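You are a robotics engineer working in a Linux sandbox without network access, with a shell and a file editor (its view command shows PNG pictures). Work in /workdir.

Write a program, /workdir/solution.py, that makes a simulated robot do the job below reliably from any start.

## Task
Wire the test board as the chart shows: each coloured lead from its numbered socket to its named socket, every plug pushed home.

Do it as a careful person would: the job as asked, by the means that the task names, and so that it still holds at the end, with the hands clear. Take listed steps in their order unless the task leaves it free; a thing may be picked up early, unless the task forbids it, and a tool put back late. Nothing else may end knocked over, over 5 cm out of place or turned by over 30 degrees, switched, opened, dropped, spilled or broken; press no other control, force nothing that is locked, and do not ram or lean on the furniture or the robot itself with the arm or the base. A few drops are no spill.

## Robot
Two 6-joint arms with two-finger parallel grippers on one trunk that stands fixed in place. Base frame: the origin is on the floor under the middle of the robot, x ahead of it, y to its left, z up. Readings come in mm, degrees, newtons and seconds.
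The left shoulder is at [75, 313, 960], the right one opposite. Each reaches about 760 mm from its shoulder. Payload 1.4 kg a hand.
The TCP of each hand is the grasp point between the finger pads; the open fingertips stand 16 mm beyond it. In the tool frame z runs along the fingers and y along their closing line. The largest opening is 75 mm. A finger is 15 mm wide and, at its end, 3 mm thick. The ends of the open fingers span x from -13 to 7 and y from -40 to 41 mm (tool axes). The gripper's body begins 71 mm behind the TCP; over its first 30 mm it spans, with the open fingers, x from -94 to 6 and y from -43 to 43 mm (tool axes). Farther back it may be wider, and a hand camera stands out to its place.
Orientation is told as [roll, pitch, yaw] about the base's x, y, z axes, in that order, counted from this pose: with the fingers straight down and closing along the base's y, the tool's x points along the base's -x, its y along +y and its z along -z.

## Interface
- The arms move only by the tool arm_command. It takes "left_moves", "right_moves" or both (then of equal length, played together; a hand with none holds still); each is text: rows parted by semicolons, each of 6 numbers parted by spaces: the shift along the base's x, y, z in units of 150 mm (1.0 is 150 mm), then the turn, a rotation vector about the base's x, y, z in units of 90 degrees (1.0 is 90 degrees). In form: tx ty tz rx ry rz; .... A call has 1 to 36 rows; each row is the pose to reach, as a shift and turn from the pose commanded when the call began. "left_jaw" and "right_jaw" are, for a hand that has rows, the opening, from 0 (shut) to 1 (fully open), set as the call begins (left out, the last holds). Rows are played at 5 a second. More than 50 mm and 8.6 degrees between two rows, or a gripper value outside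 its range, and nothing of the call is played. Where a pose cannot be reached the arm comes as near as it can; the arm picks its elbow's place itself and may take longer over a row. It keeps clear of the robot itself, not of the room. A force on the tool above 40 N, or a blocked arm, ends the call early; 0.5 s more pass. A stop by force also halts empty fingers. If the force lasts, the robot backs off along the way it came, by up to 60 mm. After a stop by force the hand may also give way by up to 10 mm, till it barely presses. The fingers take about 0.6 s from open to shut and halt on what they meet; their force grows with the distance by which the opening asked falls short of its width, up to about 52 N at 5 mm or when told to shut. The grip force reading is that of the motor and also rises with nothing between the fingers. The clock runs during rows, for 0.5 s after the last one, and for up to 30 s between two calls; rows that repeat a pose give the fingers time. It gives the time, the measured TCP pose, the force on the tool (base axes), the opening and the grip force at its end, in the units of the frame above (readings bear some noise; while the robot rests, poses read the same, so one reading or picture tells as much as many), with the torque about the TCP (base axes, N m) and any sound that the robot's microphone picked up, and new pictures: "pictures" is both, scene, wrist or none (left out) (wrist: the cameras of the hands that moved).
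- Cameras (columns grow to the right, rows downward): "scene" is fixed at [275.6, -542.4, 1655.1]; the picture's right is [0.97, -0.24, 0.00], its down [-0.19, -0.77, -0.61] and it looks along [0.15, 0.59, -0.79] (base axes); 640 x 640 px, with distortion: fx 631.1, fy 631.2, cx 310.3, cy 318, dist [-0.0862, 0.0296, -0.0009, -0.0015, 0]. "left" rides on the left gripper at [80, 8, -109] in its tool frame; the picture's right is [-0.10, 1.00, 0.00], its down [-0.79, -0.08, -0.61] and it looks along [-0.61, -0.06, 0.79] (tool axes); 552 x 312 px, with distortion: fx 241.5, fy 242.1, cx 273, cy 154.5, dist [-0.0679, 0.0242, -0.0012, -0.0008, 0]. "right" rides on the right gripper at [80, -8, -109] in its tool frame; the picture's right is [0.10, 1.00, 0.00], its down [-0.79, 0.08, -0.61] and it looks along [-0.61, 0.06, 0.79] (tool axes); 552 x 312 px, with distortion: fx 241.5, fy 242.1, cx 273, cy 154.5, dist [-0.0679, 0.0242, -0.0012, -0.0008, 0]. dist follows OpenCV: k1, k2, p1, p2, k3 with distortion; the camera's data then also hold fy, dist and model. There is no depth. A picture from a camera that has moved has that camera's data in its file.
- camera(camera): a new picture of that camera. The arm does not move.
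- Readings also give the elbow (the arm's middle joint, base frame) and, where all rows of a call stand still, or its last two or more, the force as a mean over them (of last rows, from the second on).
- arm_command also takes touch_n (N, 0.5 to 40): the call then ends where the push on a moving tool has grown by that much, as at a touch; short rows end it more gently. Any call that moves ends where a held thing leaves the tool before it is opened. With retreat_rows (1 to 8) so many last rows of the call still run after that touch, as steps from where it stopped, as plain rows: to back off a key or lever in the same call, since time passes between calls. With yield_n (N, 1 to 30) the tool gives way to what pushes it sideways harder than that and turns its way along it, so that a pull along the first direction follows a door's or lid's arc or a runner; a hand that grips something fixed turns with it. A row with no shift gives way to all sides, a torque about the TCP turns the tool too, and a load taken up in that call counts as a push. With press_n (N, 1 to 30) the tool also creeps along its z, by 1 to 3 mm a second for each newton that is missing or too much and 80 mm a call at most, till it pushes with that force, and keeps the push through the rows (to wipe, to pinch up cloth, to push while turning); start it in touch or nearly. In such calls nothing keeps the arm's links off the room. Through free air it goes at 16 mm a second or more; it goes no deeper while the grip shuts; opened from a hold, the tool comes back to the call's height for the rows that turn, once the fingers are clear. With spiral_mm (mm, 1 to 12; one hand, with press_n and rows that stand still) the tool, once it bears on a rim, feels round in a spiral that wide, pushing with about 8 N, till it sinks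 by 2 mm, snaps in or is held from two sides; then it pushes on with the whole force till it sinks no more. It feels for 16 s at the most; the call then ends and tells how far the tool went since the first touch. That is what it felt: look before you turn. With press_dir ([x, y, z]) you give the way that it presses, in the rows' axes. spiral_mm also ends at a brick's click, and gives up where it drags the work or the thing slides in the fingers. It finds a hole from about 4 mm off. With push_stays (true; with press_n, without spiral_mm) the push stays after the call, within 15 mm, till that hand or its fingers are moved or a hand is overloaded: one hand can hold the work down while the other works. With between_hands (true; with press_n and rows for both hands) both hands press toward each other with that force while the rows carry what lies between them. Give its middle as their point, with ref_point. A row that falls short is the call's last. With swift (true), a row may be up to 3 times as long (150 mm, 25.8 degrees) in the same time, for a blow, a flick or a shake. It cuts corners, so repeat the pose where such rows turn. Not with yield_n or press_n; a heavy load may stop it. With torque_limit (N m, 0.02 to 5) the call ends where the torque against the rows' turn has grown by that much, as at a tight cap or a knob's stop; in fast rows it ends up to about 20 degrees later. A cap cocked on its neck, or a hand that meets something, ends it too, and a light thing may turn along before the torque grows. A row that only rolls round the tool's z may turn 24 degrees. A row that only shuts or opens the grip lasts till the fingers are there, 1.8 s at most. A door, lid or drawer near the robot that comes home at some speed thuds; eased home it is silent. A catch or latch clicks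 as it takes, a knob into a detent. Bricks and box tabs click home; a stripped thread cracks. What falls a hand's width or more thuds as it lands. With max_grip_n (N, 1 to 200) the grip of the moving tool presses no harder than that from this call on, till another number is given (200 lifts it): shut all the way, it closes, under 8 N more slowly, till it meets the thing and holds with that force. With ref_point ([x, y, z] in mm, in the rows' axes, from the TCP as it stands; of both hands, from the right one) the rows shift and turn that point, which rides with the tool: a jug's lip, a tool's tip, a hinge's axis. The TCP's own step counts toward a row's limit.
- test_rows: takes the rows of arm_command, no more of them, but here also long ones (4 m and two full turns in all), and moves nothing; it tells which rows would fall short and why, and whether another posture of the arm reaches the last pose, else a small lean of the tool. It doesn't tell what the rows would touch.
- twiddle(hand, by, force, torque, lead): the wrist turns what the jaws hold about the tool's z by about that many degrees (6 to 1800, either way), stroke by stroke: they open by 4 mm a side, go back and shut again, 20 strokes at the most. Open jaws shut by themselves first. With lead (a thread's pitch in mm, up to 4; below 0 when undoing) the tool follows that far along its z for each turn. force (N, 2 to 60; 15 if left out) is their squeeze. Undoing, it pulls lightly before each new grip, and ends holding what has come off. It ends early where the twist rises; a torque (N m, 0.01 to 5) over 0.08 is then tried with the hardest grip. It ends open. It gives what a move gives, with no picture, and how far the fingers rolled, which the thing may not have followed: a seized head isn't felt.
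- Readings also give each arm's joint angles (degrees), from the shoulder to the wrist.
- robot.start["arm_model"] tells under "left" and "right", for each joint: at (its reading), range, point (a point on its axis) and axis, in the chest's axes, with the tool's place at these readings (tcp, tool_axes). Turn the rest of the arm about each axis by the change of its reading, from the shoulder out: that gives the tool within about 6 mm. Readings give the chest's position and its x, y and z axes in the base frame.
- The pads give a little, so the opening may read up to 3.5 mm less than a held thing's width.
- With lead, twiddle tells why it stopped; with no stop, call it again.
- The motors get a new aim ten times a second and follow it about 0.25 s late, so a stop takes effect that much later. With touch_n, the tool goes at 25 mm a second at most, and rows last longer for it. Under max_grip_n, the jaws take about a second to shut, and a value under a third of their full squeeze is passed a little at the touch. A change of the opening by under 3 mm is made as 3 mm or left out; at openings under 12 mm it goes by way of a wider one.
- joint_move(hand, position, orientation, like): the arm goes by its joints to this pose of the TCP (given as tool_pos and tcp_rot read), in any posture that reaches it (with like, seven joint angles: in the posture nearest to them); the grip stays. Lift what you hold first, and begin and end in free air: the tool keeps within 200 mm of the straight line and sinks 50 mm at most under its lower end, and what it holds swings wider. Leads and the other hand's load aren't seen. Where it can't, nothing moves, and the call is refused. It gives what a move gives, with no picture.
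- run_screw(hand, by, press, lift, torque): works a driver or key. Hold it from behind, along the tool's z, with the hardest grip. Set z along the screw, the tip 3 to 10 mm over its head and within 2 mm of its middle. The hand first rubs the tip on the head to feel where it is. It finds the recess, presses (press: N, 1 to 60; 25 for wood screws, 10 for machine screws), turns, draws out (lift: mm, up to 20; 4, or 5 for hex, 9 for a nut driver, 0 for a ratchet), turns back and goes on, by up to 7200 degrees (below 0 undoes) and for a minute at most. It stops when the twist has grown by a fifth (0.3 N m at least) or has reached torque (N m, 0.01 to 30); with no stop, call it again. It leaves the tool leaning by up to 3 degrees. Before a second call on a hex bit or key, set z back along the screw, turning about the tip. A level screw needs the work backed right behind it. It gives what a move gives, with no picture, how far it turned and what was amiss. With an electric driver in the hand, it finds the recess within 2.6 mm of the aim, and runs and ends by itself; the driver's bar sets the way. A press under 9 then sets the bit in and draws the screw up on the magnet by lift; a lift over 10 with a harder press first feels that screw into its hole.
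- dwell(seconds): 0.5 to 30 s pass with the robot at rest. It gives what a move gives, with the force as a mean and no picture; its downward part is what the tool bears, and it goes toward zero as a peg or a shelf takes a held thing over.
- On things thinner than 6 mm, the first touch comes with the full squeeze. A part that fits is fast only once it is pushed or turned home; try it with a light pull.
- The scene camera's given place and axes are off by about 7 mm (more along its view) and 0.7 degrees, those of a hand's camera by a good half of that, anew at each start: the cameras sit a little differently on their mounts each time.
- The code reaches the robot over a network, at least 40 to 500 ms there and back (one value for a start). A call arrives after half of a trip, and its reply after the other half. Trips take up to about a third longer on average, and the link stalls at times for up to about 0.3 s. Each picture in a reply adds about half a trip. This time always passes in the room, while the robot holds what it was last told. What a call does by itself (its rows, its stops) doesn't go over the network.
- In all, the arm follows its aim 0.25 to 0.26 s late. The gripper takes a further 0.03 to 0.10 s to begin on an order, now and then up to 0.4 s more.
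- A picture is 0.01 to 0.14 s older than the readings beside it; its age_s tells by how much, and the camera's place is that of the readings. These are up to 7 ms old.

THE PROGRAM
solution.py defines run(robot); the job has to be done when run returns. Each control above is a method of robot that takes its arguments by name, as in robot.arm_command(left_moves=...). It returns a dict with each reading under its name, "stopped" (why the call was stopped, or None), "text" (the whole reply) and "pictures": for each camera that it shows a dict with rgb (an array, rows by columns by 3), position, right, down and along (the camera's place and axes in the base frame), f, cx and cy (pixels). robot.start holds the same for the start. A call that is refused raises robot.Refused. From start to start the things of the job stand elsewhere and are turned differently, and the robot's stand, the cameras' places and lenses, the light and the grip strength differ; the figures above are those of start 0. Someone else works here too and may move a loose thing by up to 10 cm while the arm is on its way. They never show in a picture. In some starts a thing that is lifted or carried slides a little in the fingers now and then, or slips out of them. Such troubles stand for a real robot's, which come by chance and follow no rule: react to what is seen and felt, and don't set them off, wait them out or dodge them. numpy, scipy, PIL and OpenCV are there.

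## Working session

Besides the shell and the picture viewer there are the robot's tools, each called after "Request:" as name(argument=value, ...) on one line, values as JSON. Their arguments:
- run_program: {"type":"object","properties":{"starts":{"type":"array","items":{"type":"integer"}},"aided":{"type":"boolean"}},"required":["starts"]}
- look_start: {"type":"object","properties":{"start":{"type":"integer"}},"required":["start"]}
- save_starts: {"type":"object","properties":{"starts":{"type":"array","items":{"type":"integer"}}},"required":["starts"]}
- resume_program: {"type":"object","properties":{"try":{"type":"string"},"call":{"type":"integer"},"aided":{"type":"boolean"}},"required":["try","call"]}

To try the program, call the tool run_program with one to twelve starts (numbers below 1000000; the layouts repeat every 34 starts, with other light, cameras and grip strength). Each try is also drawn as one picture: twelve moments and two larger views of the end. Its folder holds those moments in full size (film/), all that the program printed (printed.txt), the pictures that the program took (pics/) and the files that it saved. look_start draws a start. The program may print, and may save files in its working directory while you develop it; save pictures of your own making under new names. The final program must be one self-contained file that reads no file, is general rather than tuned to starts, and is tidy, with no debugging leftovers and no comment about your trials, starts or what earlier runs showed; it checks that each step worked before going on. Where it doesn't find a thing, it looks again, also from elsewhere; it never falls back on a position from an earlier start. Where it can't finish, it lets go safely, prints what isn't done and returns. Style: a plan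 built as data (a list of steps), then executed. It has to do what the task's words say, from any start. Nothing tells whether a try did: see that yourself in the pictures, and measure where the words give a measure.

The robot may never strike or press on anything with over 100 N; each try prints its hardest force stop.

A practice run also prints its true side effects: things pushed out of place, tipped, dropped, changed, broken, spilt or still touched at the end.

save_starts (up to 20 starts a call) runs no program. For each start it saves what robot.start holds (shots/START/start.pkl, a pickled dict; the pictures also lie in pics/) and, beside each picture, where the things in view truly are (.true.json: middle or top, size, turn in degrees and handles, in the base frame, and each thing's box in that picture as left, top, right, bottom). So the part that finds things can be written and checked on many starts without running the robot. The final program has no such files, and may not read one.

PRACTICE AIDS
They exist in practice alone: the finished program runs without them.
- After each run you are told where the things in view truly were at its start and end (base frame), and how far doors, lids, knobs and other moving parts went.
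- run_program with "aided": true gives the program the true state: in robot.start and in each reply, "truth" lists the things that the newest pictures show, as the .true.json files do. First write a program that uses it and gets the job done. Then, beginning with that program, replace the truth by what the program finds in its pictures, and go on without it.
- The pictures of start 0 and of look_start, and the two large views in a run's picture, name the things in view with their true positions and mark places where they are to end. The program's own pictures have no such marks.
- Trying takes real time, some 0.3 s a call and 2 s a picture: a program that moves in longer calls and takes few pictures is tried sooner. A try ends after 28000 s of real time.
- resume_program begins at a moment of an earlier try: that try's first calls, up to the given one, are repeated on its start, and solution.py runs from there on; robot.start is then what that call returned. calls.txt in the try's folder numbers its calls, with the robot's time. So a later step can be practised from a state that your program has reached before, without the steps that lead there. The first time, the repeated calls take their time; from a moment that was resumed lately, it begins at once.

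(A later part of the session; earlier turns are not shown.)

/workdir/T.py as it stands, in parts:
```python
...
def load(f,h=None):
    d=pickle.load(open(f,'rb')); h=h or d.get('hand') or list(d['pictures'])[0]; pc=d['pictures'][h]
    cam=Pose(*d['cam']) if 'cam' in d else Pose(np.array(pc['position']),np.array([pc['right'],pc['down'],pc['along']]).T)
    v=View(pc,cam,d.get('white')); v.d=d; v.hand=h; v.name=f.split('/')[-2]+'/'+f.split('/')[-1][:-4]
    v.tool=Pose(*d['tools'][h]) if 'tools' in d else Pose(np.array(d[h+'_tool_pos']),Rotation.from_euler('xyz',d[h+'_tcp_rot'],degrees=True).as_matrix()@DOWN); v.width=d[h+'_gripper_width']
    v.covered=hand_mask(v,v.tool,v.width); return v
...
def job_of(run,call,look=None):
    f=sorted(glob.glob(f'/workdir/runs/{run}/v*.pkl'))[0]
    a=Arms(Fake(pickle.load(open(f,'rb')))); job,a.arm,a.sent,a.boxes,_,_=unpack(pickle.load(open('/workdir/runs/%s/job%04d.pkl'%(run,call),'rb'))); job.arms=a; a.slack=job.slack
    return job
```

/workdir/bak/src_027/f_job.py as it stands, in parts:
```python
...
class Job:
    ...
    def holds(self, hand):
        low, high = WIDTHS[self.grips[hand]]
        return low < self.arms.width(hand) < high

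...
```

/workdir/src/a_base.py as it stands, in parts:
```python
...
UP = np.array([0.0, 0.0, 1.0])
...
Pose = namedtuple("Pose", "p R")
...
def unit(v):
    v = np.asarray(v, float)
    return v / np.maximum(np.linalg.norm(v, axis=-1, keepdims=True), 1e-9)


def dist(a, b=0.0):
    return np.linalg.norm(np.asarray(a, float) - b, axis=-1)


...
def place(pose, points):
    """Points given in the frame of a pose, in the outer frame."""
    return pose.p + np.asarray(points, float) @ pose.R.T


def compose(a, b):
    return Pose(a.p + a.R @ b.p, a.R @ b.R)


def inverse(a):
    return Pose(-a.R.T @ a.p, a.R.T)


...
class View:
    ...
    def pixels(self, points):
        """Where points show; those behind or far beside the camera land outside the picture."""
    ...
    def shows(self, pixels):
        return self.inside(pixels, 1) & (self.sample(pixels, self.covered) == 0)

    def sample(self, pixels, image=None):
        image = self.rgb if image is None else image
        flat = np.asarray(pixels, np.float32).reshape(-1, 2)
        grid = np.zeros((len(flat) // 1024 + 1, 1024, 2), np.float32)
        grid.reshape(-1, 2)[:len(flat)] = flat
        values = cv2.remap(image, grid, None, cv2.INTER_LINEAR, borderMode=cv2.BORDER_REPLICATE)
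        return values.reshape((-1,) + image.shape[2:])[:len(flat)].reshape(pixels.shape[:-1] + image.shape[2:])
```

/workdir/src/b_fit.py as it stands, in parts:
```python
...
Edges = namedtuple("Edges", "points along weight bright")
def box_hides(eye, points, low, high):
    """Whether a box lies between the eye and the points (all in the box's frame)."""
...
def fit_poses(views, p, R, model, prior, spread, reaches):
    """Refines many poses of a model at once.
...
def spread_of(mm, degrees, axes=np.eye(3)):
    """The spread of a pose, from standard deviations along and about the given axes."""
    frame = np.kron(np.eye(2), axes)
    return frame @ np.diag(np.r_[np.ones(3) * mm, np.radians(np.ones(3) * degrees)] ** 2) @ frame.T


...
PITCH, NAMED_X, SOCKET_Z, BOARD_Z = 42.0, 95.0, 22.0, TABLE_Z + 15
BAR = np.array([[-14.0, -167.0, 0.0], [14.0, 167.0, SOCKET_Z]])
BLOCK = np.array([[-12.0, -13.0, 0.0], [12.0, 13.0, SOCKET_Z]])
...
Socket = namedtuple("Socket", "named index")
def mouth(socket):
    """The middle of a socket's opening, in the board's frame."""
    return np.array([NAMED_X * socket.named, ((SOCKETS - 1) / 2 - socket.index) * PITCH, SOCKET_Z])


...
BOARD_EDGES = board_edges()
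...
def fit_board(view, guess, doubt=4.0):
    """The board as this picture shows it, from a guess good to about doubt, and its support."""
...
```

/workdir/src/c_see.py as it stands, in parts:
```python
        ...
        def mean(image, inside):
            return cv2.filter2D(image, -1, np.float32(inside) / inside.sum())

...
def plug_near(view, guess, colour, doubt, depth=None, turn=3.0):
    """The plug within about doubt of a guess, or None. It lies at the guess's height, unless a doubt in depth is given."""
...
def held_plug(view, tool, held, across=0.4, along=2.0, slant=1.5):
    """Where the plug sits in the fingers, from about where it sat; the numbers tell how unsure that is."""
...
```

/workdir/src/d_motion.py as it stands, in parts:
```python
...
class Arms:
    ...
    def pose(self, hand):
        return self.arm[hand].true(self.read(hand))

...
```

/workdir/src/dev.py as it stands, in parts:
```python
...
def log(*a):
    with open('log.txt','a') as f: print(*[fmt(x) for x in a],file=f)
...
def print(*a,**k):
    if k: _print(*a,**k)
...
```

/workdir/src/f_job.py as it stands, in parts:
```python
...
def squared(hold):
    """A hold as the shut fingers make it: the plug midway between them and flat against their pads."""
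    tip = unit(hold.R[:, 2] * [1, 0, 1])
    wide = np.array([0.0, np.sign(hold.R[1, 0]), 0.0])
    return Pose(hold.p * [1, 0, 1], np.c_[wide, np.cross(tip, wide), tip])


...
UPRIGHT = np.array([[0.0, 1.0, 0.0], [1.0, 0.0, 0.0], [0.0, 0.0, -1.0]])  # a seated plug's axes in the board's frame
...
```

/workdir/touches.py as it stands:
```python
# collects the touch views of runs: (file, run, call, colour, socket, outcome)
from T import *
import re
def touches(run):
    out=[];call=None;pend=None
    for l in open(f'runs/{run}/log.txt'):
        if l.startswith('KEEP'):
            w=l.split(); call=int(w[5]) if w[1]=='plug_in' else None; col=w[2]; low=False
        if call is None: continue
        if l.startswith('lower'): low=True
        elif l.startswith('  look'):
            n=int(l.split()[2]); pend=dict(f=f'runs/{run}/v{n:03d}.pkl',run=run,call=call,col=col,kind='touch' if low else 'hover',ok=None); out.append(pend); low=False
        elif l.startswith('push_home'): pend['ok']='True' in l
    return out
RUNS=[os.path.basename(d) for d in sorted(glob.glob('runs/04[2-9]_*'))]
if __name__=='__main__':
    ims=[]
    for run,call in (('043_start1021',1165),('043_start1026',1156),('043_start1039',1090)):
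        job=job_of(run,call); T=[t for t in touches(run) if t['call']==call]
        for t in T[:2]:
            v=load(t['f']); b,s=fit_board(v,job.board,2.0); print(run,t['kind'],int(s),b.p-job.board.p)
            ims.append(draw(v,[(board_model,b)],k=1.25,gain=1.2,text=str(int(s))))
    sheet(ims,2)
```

View /workdir/v/m1.png

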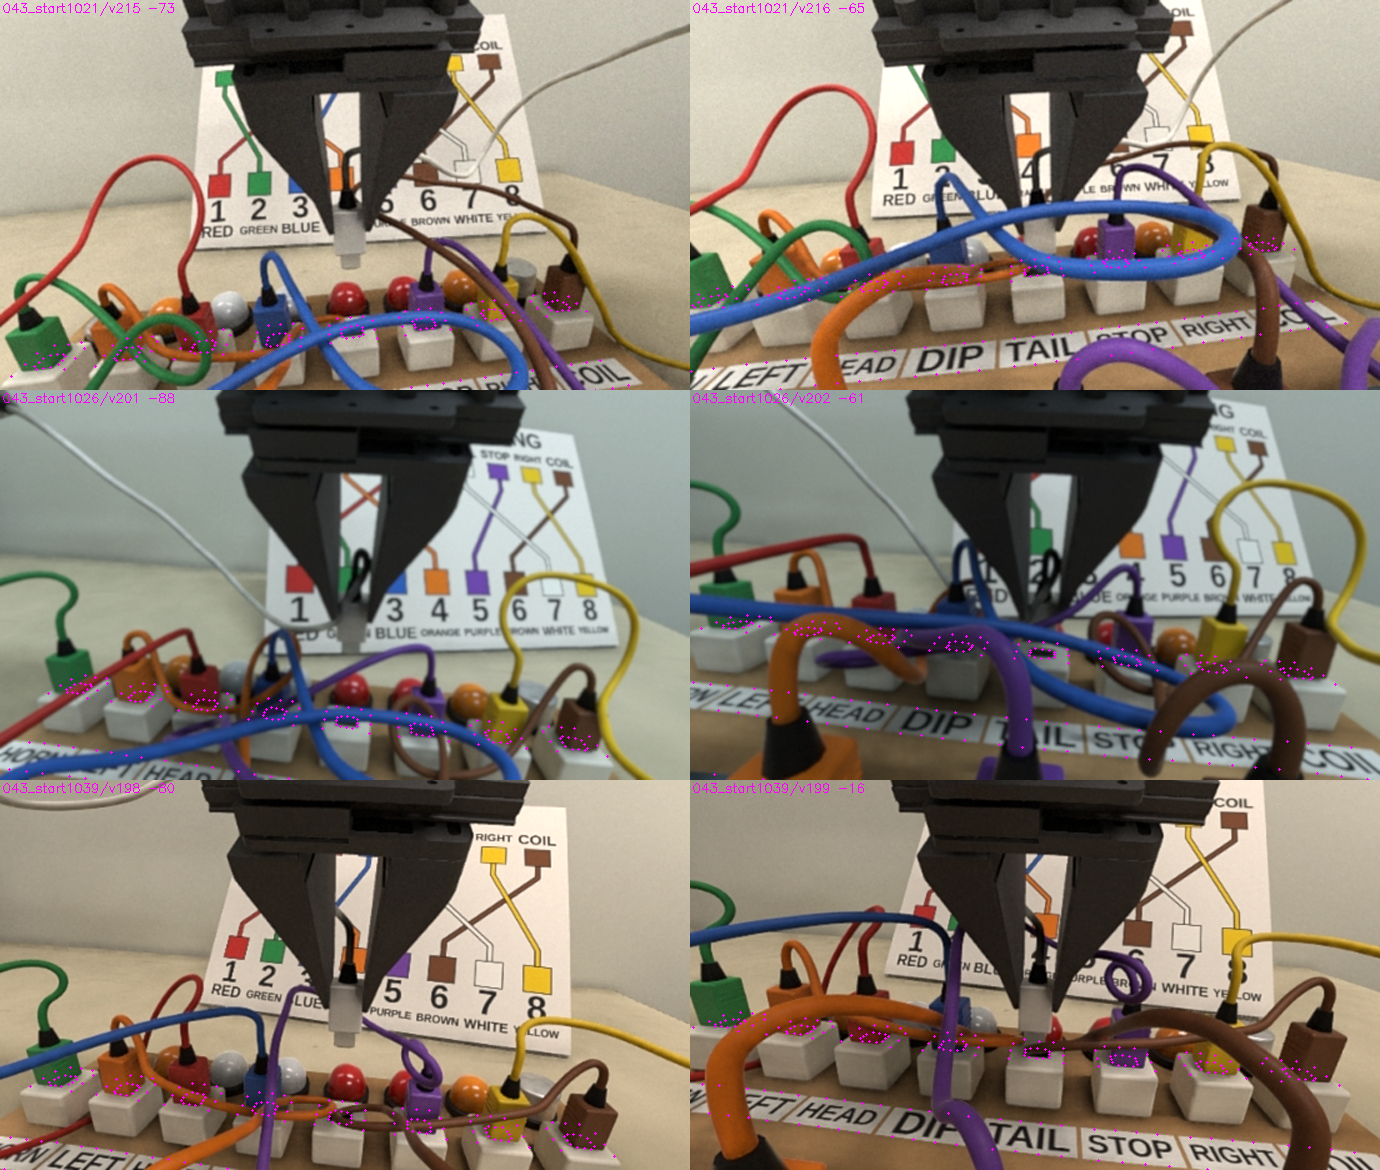

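```bash
cd /workdir; cat > ev_foot.py <<'E'
from touches import *
def edges2(vert=3,bottom=3,side=2):
    rows=[]
    def line(a,b,bright,count):
        a,b=np.array(a,float),np.array(b,float)
        for t in (np.arange(count)+0.7)/(count+0.4): rows.append(np.r_[a+t*(b-a),unit(b-a),bright])
    for i in range(8):
        m=mouth(Socket(True,i))*[1,1,0]; n=mouth(Socket(False,i))*[1,1,0]
        line(m+[-12,-13,0],m+[-12,13,0],(1,0,1),bottom)
        for s in (1,-1):
            line(m+[-12,13*s,0],m+[12,13*s,0],(0,-s,1),bottom)
            line(m+[-12,13*s,0],m+[-12,13*s,22],(1,-s,0),vert)
            line(n+[57,20*s,0],n+[73,20*s,0],(0,-s,0),side)
    return np.split(np.array(rows),3,axis=1)
E2=[np.r_[a,b] for a,b in zip(BOARD_EDGES,edges2())]
def fit2(view,guess,seated,E=E2,doubt=2.0,sp=(4,1),only=True):
    boxes=[BAR]+[BLOCK+mouth(Socket(True,i))*[1,1,0] for i in range(8)]
    boxes=[(l+.6,h-.6) for l,h in boxes]+[(mouth(s)+[-8,-9,-1],mouth(s)+[8,9,26]) for s in seated]
    eye=place(inverse(guess),view.pose.p)
    keep=~np.any([box_hides(eye,E[0],l,h) for l,h in boxes],0)&view.shows(view.pixels(place(guess,E[0])))
    pts,al,br=(x[keep] for x in E)
    starts=guess.p+doubt*np.array(list(itertools.product((-1.5,0,1.5),(-1.5,0,1.5),(-1.5,0,1.5) if only else (0,))))
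    p,R,s=fit_poses([view],starts,np.tile(guess.R,(len(starts),1,1)),lambda e:Edges(pts,al,np.ones((len(e),len(pts))),br),guess,spread_of(*sp),(7,6,5,4,3,2,1.5,1.5))
    k=s.argmax(); return Pose(p[k],R[k]),s[k],keep.sum()
def foot(view,board,hold):
    seen=held_plug(view,view.tool,hold,along=0.8); plug=compose(view.tool,seen.pose if seen.support>30 else hold)
    out=[]
    for b in board:
        eye,tip=place(inverse(b),[view.pose.p,place(plug,10*UP)]); out.append(eye+(tip-eye)*(SOCKET_Z-eye[2])/(tip[2]-eye[2]))
    return out,seen.support
if __name__=='__main__':
  for run in sys.argv[1:]:
    T=touches(run)
    for call in sorted({t['call'] for t in T}):
        job=job_of(run,call); hand=[h for h,p in job.grips.items() if p=='neck'][0]; lead=job.lead
        if lead.named in job.seated or lead.colour in('orange','green','purple'): continue
        hold=job.holds[hand]; hole=mouth(lead.named)
        for t in [t for t in T if t['call']==call]:
            v=load(t['f'])
            if t['kind']=='hover':
                pl=held_plug(v,v.tool,hold,1.0,3.0,3.0); hold=squared(pl.pose)._replace(p=pl.pose.p) if pl.support>20 else hold; continue
            b1,s1=fit_board(v,job.board,2.0); b2,s2,n=fit2(v,job.board,job.seated)
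            F,sup=foot(v,[job.board,b1,b2],hold); tip=place(inverse(job.board),place(compose(v.tool,hold),10*UP))
            print(run[-4:],lead.colour[:2],'OK' if t['ok'] else '  ','tip',tip-hole,'| glob',(F[0]-hole)[:2],'old',(F[1]-hole)[:2],int(s1),'new',(F[2]-hole)[:2],int(s2),n,'plug',int(sup))
E
time python3 ev_foot.py 043_start1021 043_start1026 043_start1039
```

```text
1021 br OK tip [-1.5 -0.3 -7.1] | glob [-12.9  -0.5] old [-8.1  0.4] 100 new [-8.6  0.2] 352 226 plug 33
1021 ye OK tip [-1.8 -0.3 -5.2] | glob [-10.8  -1. ] old [-6.9 -0.4] 95 new [-7.6 -0.4] 333 241 plug 37
1021 re    tip [ 1.1 -1.2  0.1] | glob [ 1.5 -0.9] old [ 5.5 -0.7] 13 new [ 4.7 -0.7] 216 248 plug 32
1021 re    tip [-0.5  0.  -0.2] | glob [-1.   0.2] old [ 2.7 -1.2] 6 new [ 1.9 -1.2] 221 248 plug 30
1021 re OK tip [-2.7  0.5 -1.5] | glob [-6.7  0.7] old [-3.3 -0.5] 26 new [-4.1 -0.4] 221 248 plug 32
1021 bl    tip [ 0.2 -0.8  0.8] | glob [ 1.6 -0.8] old [ 4.  -1.2] 49 new [ 3.3 -1.2] 258 257 plug 29
1021 bl OK tip [-3.5  1.1 -3.9] | glob [-10.3   1.5] old [-8.   0.6] 56 new [-8.7  0.6] 246 245 plug 27
1021 wh    tip [ 1.8 -1.7  0.6] | glob [ 2.7 -1.7] old [ 3.8 -2.4] -65 new [ 4.1 -2.8] 203 232 plug 27
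1021 wh    tip [ 4.8 -2.6 -0.5] | glob [ 4.  -2.6] old [7.8 0.8] -78 new [ 7.7 -2.9] 168 226 plug 28
1021 wh    tip [1.9 7.1 3.2] | glob [7.5 6.6] old [12.7  8.5] -22 new [12.   8.7] 215 238 plug 32
1021 wh    tip [-10.7  -4.    0.6] | glob [-11.4  -4.2] old [-9.4 -5.1] -27 new [-10.1  -4.9] 180 231 plug 33
1021 wh    tip [-1.  -1.6  0.7] | glob [ 0.6 -2. ] old [ 2.2 -3.2] -24 new [ 1.5 -3.3] 195 235 plug 35
1021 wh    tip [ 4.2 -1.8 -0.2] | glob [ 4.4 -1.9] old [ 8.1 -1.8] -40 new [ 7.6 -1.7] 164 230 plug 34
1021 wh    tip [-6.1  5.8 -0.3] | glob [-6.8  5.5] old [-2.6  7. ] -5 new [-3.2  6.8] 172 233 plug 32
1021 wh    tip [-2.3 -4.8 -0.2] | glob [-1.5 -5. ] old [ 2.2 -4.9] -17 new [ 1.2 -5.2] 188 235 plug 32
1021 wh    tip [ 2.9 -1.5 -0.4] | glob [ 2.3 -1.4] old [ 6.6 -2.1] -40 new [ 5.9 -1.7] 171 233 plug 28
1021 wh    tip [-9.   3.7 -0.2] | glob [-10.5   3.7] old [-8.   2.7] -24 new [-8.8  2.8] 165 232 plug 30
1021 wh    tip [-4.3  1.4 -0. ] | glob [-4.3  1.4] old [-2.5  0.7] -42 new [-3.3  0.7] 150 243 plug 28
1021 wh OK tip [-1.9 -0.4 -1.1] | glob [-3.6 -0.4] old [-1.5 -1.1] -19 new [-2.3 -1. ] 169 236 plug 32
1026 br OK tip [-0.2 -2.  -3.4] | glob [-5.9 -2.3] old [-3.6 -0.3] 20 new [-4.  -0.4] 230 217 plug 26
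1026 ye OK tip [-0.6 -0.3 -2.3] | glob [-4.5 -0.4] old [-1.9  0.4] 2 new [-2.6  0.4] 191 238 plug 21
1026 re    tip [ 0.2 -1.5 -1. ] | glob [-1.6 -1.4] old [ 3. -2.] -14 new [ 2.3 -2. ] 192 235 plug 28
1026 re    tip [ 2.8  0.7 -1.4] | glob [0.3 0.9] old [ 5.1 -1.6] -17 new [ 4.3 -1.7] 196 231 plug 28
1026 re    tip [ 4.3 -0.1 -1.6] | glob [1.3 0.1] old [ 6.4 -1.7] -20 new [ 5.9 -1.7] 203 230 plug 28
1026 re    tip [ 2.  -0.2 -1.1] | glob [ 0.  -0.2] old [ 4.8 -0.9] -21 new [ 4.1 -1.1] 203 231 plug 30
1026 re OK tip [-1.4  0.3 -1.8] | glob [-4.8  0.5] old [0.1 0.2] -35 new [-0.8 -0.1] 172 229 plug 25
1026 bl OK tip [-2.1  0.4 -2.1] | glob [-5.3  0.5] old [-1.8 -0.3] -19 new [-2.3 -0.6] 151 253 plug 16
1026 wh    tip [ 5.6  2.4 -6. ] | glob [-5.6  1.9] old [0.4 1.2] -61 new [-0.5  1.1] 84 224 plug 16
1026 wh    tip [ 6.8  0.7 -5.7] | glob [-3.4  0.3] old [0.9 1.5] -35 new [0.3 1.4] 102 234 plug 18
1026 wh    tip [ 10.4   2.9 -15.6] | glob [-17.6   1.7] old [-16.6   1.9] -92 new [-17.8   1.5] 53 209 plug 11
1026 wh    tip [  9.8   2.5 -16.5] | glob [-17.8   1.3] old [-16.7   1.2] -85 new [-17.6   1.2] 82 229 plug 12
1026 wh    tip [  9.1   3.1 -13.6] | glob [-15.2   1.9] old [-13.9   1.8] -53 new [-15.    1.6] 97 214 plug 14
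1026 wh OK tip [-1.6  0.2 -1.6] | glob [-4.2  0.1] old [-2.2 -1.4] -52 new [-2.7  0.6] 93 243 plug 23
1039 br OK tip [-1.6 -0.8 -4.2] | glob [-8.3 -1. ] old [-2.4  0.8] 28 new [-2.9  0.6] 280 210 plug 32
1039 ye    tip [-0.9 -1.3 -1.5] | glob [-3.3 -1.4] old [ 2.6 -0.5] 33 new [ 1.7 -0.5] 282 233 plug 29
1039 ye OK tip [-3.7  0.2 -3.3] | glob [-8.9 -0.1] old [-2.7  0.5] 7 new [-3.5  0.3] 258 235 plug 27
1039 re OK tip [ 1.2 -0.3 -1.9] | glob [-3.   0.1] old [-0.  -1.2] 11 new [-0.8 -1.3] 224 242 plug 41
1039 bl    tip [0.8 0.2 0.4] | glob [-0.5  0.4] old [ 1.3 -0.3] 57 new [ 0.5 -0.3] 258 258 plug 31
1039 bl OK tip [-1.9  0.9 -2. ] | glob [-4.7  1. ] old [-2.4 -0.2] 75 new [-3.2 -0.2] 245 250 plug 34
1039 wh    tip [ 4.7  1.7 -2.5] | glob [0.3 1.4] old [7.8 2. ] -16 new [6.9 1.8] 188 229 plug 28
1039 wh    tip [ 2.2 -0.4 -2.4] | glob [-2.1 -0.7] old [5.3 0.4] -4 new [4.3 0.2] 180 234 plug 27
1039 wh    tip [ 2.8 -1.3 -2.4] | glob [-1.4 -1.5] old [ 5.2 -0. ] -3 new [ 4.4 -0.2] 195 231 plug 32
1039 wh    tip [ 4.7 -0.5 -1.9] | glob [ 2.6 -0.6] old [8.  0.7] -17 new [7.3 0.5] 188 228 plug 34
1039 wh    tip [ 7.9  0.5 -1.8] | glob [5.5 0.4] old [10.7  1.7] -36 new [10.   1.4] 177 221 plug 32
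1039 wh OK tip [-1.7 -0.7 -5.6] | glob [-11.3  -1.3] old [-5.9 -0.4] 0 new [-6.8 -0.5] 190 229 plug 26
real	0m16.124s
user	0m15.195s
sys	0m1.490s
```

```bash
cd /workdir; cat > ev_low.py <<'E'
# per attempt: command, tip offset from command at 15, at start height, at touch
from T import *
import re
for run in sys.argv[1:]:
    rows=[];call=None
    for l in open(f'runs/{run}/log.txt'):
        if l.startswith('KEEP'):
            w=l.split(); call=int(w[5]) if w[1]=='plug_in' else None; col=w[2]; hand=w[3][0]; mv=[]; out=''
            if call: job=job_of(run,call); out=run[-2:]+' '+col[:2]+('#' if job.lead.named in job.seated else 'N')
        if call is None: continue
        m=re.match(r'  mv (\w) t (\S+) (\[.*?\]) (\[.*?\]) err (\[.*?\]) F (\[.*?\])',l)
        if m and m[1]==hand: mv.append([np.array(eval(m[k])) for k in (3,4,5,6)])
        if l.startswith(('held_plug','footing','push_home','brush')): 
            if not l.startswith('held_plug') or not pending: mv=[]
        if l.startswith('held_plug'): pending=False
        if l.startswith('KEEP') or l.startswith('fit_board'): pending=False
        if l.startswith('lower') and len(mv)>3:
            # last descent: find first index from the end where z step > 2.5
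            k=len(mv)-1
            cz=[x[0][2]-x[2][2] for x in mv]
            while k>0 and 0<cz[k-1]-cz[k]<1.5: k-=1
            a,b,c=mv[max(k-1,0)],mv[k],mv[-1]
            out+=' | %+.0f,%+.0f > %+.0f,%+.0f,%+.0f^%.0f > %+.0f,%+.0f'%(*a[2][:2],*b[2],b[0][2]-c[0][2],*c[2][:2]); mv=[]
        if l.startswith('push_home') and 'True' in l: print(out[:230],'OK')
E
sed -i '1a pending=False' ev_low.py; python3 ev_low.py 043_start1021 043_start1039
```

```text
21 orN | +0,+0 > -1,+1,+2^9 > +1,+0 OK
21 or# | +1,-0 > +0,-0,+1^2 > +0,+1 | +1,-1 > -1,-1,-0^5 > -0,+0 OK
21 grN | +1,-1 > -1,-1,+2^9 > -0,+0 OK
21 gr# | +1,-1 > +0,-0,+2^0 > +1,-0 | +1,-0 > +0,+0,+0^2 > +0,+0 | +1,+1 > +0,+1,+1^4 > +0,+1 | +1,+1 > -0,+1,+1^6 > +1,+0 | +1,-0 > +0,+1,+1^2 > +1,-0 | +1,-1 > -0,-0,+2^0 > +0,+1 | +2,+0 > +0,+1,+1^3 > +1,+0 OK
21 puN | +1,-1 > +0,+1,+2^6 > +0,+1 | +3,-0 > +2,+1,+2^4 > +2,+2 OK
21 pu# | +1,-0 > +1,-1,+1^5 > +1,-0 | +2,-1 > +2,-1,+1^7 > +2,-0 OK
21 brN | +0,-0 > -1,-1,+1^11 > -0,-1 OK
21 br# | +2,+0 > +1,+0,+4^8 > +2,+1 | +0,-1 > +2,+2,+3^3 > +3,+2 OK
21 yeN | -0,-1 > -1,-1,+2^10 > -1,-0 OK
21 ye# | +1,-0 > -0,-1,+2^10 > +1,-0 OK
21 reN | +1,-0 > +2,-1,+3^8 > +2,-1 | +3,-1 > +2,-1,+3^4 > +3,-1 | +4,-2 > +2,-1,+3^5 > +3,-0 OK
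21 re# | +3,-1 > +2,-1,+2^6 > +1,-1 | +4,-1 > +3,-1,+2^6 > +2,-1 OK
21 blN | +1,-1 > +3,-1,+3^7 > +2,-1 | +3,-0 > +2,-0,+3^8 > +2,-0 OK
21 bl# | +3,-2 > +2,-2,+2^4 > +2,-2 | +3,-4 > +2,-2,+2^8 > +2,-2 OK
21 whN | +3,-2 > +3,-1,+3^8 > +3,-2 | +2,-1 > +4,-3,+5^5 > +8,-4 | +2,-0 > +8,+0,+9^0 > +10,+2 | +3,-4 > +2,-2,+3^1 > +2,-2 | +3,-2 > +3,-3,+3^2 > +4,-3 | +1,-2 > +1,-2,+3^9 > +10,-5 | +3,-1 > +6,+0,+5^1 > +6,+0 | +3,-2 > +6,-3,+6 OK
21 wh# | +4,-2 > +4,-2,+5^8 > +7,-2 | +4,-1 > +3,-1,+6^0 > +3,-1 | +3,-2 > +2,-2,+4^2 > +3,-1 | +3,-3 > +3,-2,+4^4 > +4,-1 | +4,-2 > +2,-2,+4^3 > +3,-2 OK
39 orN | -0,+0 > -1,+1,+1^8 > -0,+0 | +1,+0 > -0,+0,+1^1 > -0,+0 | +1,-0 > -1,-0,+1^6 > +1,-1 OK
39 or# | +1,+1 > +0,+1,+1^5 > +1,+2 | +2,+0 > +0,+1,+1^8 > +1,+1 OK
39 grN | +0,-1 > +1,-0,+1^10 > +0,+0 OK
39 gr# | +1,+1 > +1,+2,+1^3 > +1,+1 | +2,+0 > +1,+1,+1^6 > +1,+0 OK
39 puN | +2,-0 > +2,+0,+2^7 > +2,+0 | +2,+1 > +2,-0,+2^7 > +2,+0 OK
39 pu# | +2,-0 > +2,-0,+2^7 > +2,+0 | +3,+0 > +2,+0,+1^6 > +3,-1 OK
39 brN | +0,-0 > -1,-1,+2^11 > -0,-1 OK
39 br# | -0,-0 > -1,-2,+2^5 > -0,-2 | +1,-0 > -0,-1,+2^3 > -1,-1 OK
39 yeN | +1,-1 > +0,-1,+3^9 > +0,-1 | +1,+1 > -1,-0,+2^4 > +0,-0 OK
39 ye# | +0,+0 > -0,-1,+2^10 > +2,-0 OK
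39 reN | +2,+0 > +2,-0,+3^10 > +2,-0 OK
39 re# | +2,-1 > +1,-1,+2^5 > +2,-0 | +3,-0 > +1,+0,+2^6 > +2,-0 OK
39 blN | +2,+0 > +2,-0,+3^8 > +2,+0 | +3,+0 > +2,+0,+3^5 > +2,+0 OK
39 bl# | +1,-1 > +2,-1,+2^12 > +2,-1 OK
39 whN | +1,-1 > -0,-2,+1^9 > +5,+1 | -0,-2 > +4,+1,+5^1 > +5,+0 | +0,-0 > +1,-0,+5^1 > +1,-0 | +0,-0 > -0,-1,+4^1 > -0,-1 | +1,-1 > -0,-1,+2^1 > +0,-1 | -2,-2 > -1,-2,+2^13 > -1,-2 OK
39 wh# | +0,-0 > -1,-2,+1^10 > -0,-1 OK
```

```bash
cd /workdir; cat > ev_gape.py <<'E'
from ev_foot import *
def contrast(view,board,socket):
    opening=[(0,y,0) for y in (-3,0,3)]; rim=[(x,y,0) for x in (-8,8) for y in (-4,0,4)]+[(0,y,0) for y in (-9,9)]
    px=view.pixels(place(board,mouth(socket)+np.array(opening+rim)))
    if not view.shows(px).all(): return None
    sh=np.array(list(itertools.product((-1.5,0,1.5),np.arange(-1.5,1.6,0.5))))
    S=view.sample(px+sh[:,None])+5; a=S.mean(-1); m=S.max(-1)
    return (np.sort(a[:,3:])[:,1]/a[:,:3].max(1)).max(), ((np.sort(S.min(-1)[:,3:])[:,1] if socket.named else np.sort(m[:,3:])[:,1])/m[:,:3].max(1)).max()
R=[]
for run in sys.argv[1:]:
    T=[t for t in touches(run) if t['kind']=='hover']
    for t in T:
        job=job_of(run,t['call']); v=load(t['f']); b,s,n=fit2(v,job.board,job.seated)
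        col={k:l.colour for l in job.leads for k in (l.named,l.numbered)}
        for k in col:
            c=contrast(v,b,k)
            if c is None or dist(place(b,mouth(k)),v.pose.p)>260: continue
            pl=plug_near(v,compose(b,Pose(mouth(k),UPRIGHT)),col[k],3.0,0.5,2.0) if c[0]>1.5 else None
            R.append((t['f'][5:-4],col[k],k.named,k in job.seated,*c,pl.support if pl else 0))
pickle.dump(R,open('gape.pkl','wb'))
for named in (True,False):
    for seated in (False,True):
        X=np.array([r[4:] for r in R if r[2]==named and r[3]==seated])
        print('named',named,'seated',seated,len(X),'old',np.percentile(X[:,0],[5,25,50,95,100]),'new',np.percentile(X[:,1],[5,25,50,95,100]),'sup',np.percentile(X[:,2],[50,95,100]))
for r in R:
    if r[3] and r[4]>1.5: print(r[:3],np.round(r[4:],1))
E
time python3 ev_gape.py 043_start1021 043_start1026 043_start1039 043_start1047
```

```text
named True seated False 133 old [1.1 2.6 3.4 4.5 4.9] new [0.4 1.6 2.9 3.9 4.6] sup [ 0.  22.1 30.3]
named True seated True 144 old [0.7 0.8 1.  1.3 1.8] new [0.2 0.2 0.4 0.6 0.8] sup [ 0.   0.  50.8]
named False seated False 130 old [1.7 2.  2.2 2.5 3.5] new [1.7 2.  2.1 2.6 3.3] sup [ 0.   0.  23.5]
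named False seated True 102 old [0.6 0.8 0.9 1.8 2.1] new [0.5 0.6 0.7 1.8 2. ] sup [0. 0. 0.]
('043_start1021/v215', 'purple', True) [ 1.8  0.8 25.7]
('043_start1026/v065', 'green', True) [ 1.5  0.7 50.8]
('043_start1026/v201', 'purple', True) [ 1.8  0.7 28.6]
('043_start1039/v178', 'red', True) [ 1.7  0.4 45.8]
('043_start1047/v142', 'brown', False) [1.8 1.8 0. ]
('043_start1047/v148', 'brown', False) [1.8 1.8 0. ]
('043_start1047/v150', 'brown', False) [1.8 1.8 0. ]
('043_start1047/v160', 'brown', False) [1.9 1.8 0. ]
('043_start1047/v204', 'brown', False) [2.1 2.  0. ]
('043_start1047/v224', 'brown', False) [2.1 2.  0. ]
('043_start1047/v247', 'brown', False) [2.1 2.  0. ]
real	0m17.910s
user	0m17.502s
sys	0m1.271s
```

```bash
cd /workdir; cat > t1.py <<'E'
from ev_foot import *
import T as TT
E0=BOARD_EDGES; E1=[np.r_[a,b] for a,b in zip(BOARD_EDGES,edges2(3,0,2))]
D=[]
for run in ('043_start1021','043_start1026','043_start1039','043_start1047'):
    for t in touches(run):
        if t['kind']!='touch' or t['col'] in('orange','green','purple','brown'): continue
        job=job_of(run,t['call']); v=load(t['f']); sock=job.lead.numbered if job.lead.named in job.seated else job.lead.named
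        def hit(b):
            eye,tip=place(inverse(b),[v.pose.p,place(ref,mouth(sock))]); return (eye+(tip-eye)*(SOCKET_Z-eye[2])/(tip[2]-eye[2])-mouth(sock))[:2]
        ref=fit2(v,job.board,job.seated)[0]; row=[sock.named]
        for E in (E0,E1):
            TT.BOARD_EDGES=E; row+=list(hit(fit_board(v,job.board,2.0)[0]))
        row+=list(hit(fit2(v,job.board,job.seated,E1,only=False)[0])); D.append(row)
D=np.array(D,float)
for n in (1,0):
    X=D[D[:,0]==n][:,1:]; print(n,len(X),'med',np.median(X,0).round(2).tolist(),'\n max dev',np.abs(X-np.median(X,0)).max(0).round(2).tolist(),'\n sd',X.std(0).round(2).tolist())
E
time python3 t1.py
```

```text
1 50 med [0.73, 0.08, 0.63, -0.01, 0.33, -0.0] 
 max dev [1.02, 3.67, 0.62, 0.11, 0.36, 0.09] 
 sd [0.21, 0.61, 0.25, 0.05, 0.14, 0.03]
0 35 med [0.11, 0.03, 0.15, 0.02, 0.05, 0.02] 
 max dev [0.24, 0.2, 0.23, 0.07, 0.21, 0.05] 
 sd [0.11, 0.11, 0.09, 0.03, 0.06, 0.03]
real	0m33.347s
user	0m33.274s
sys	0m1.326s
```

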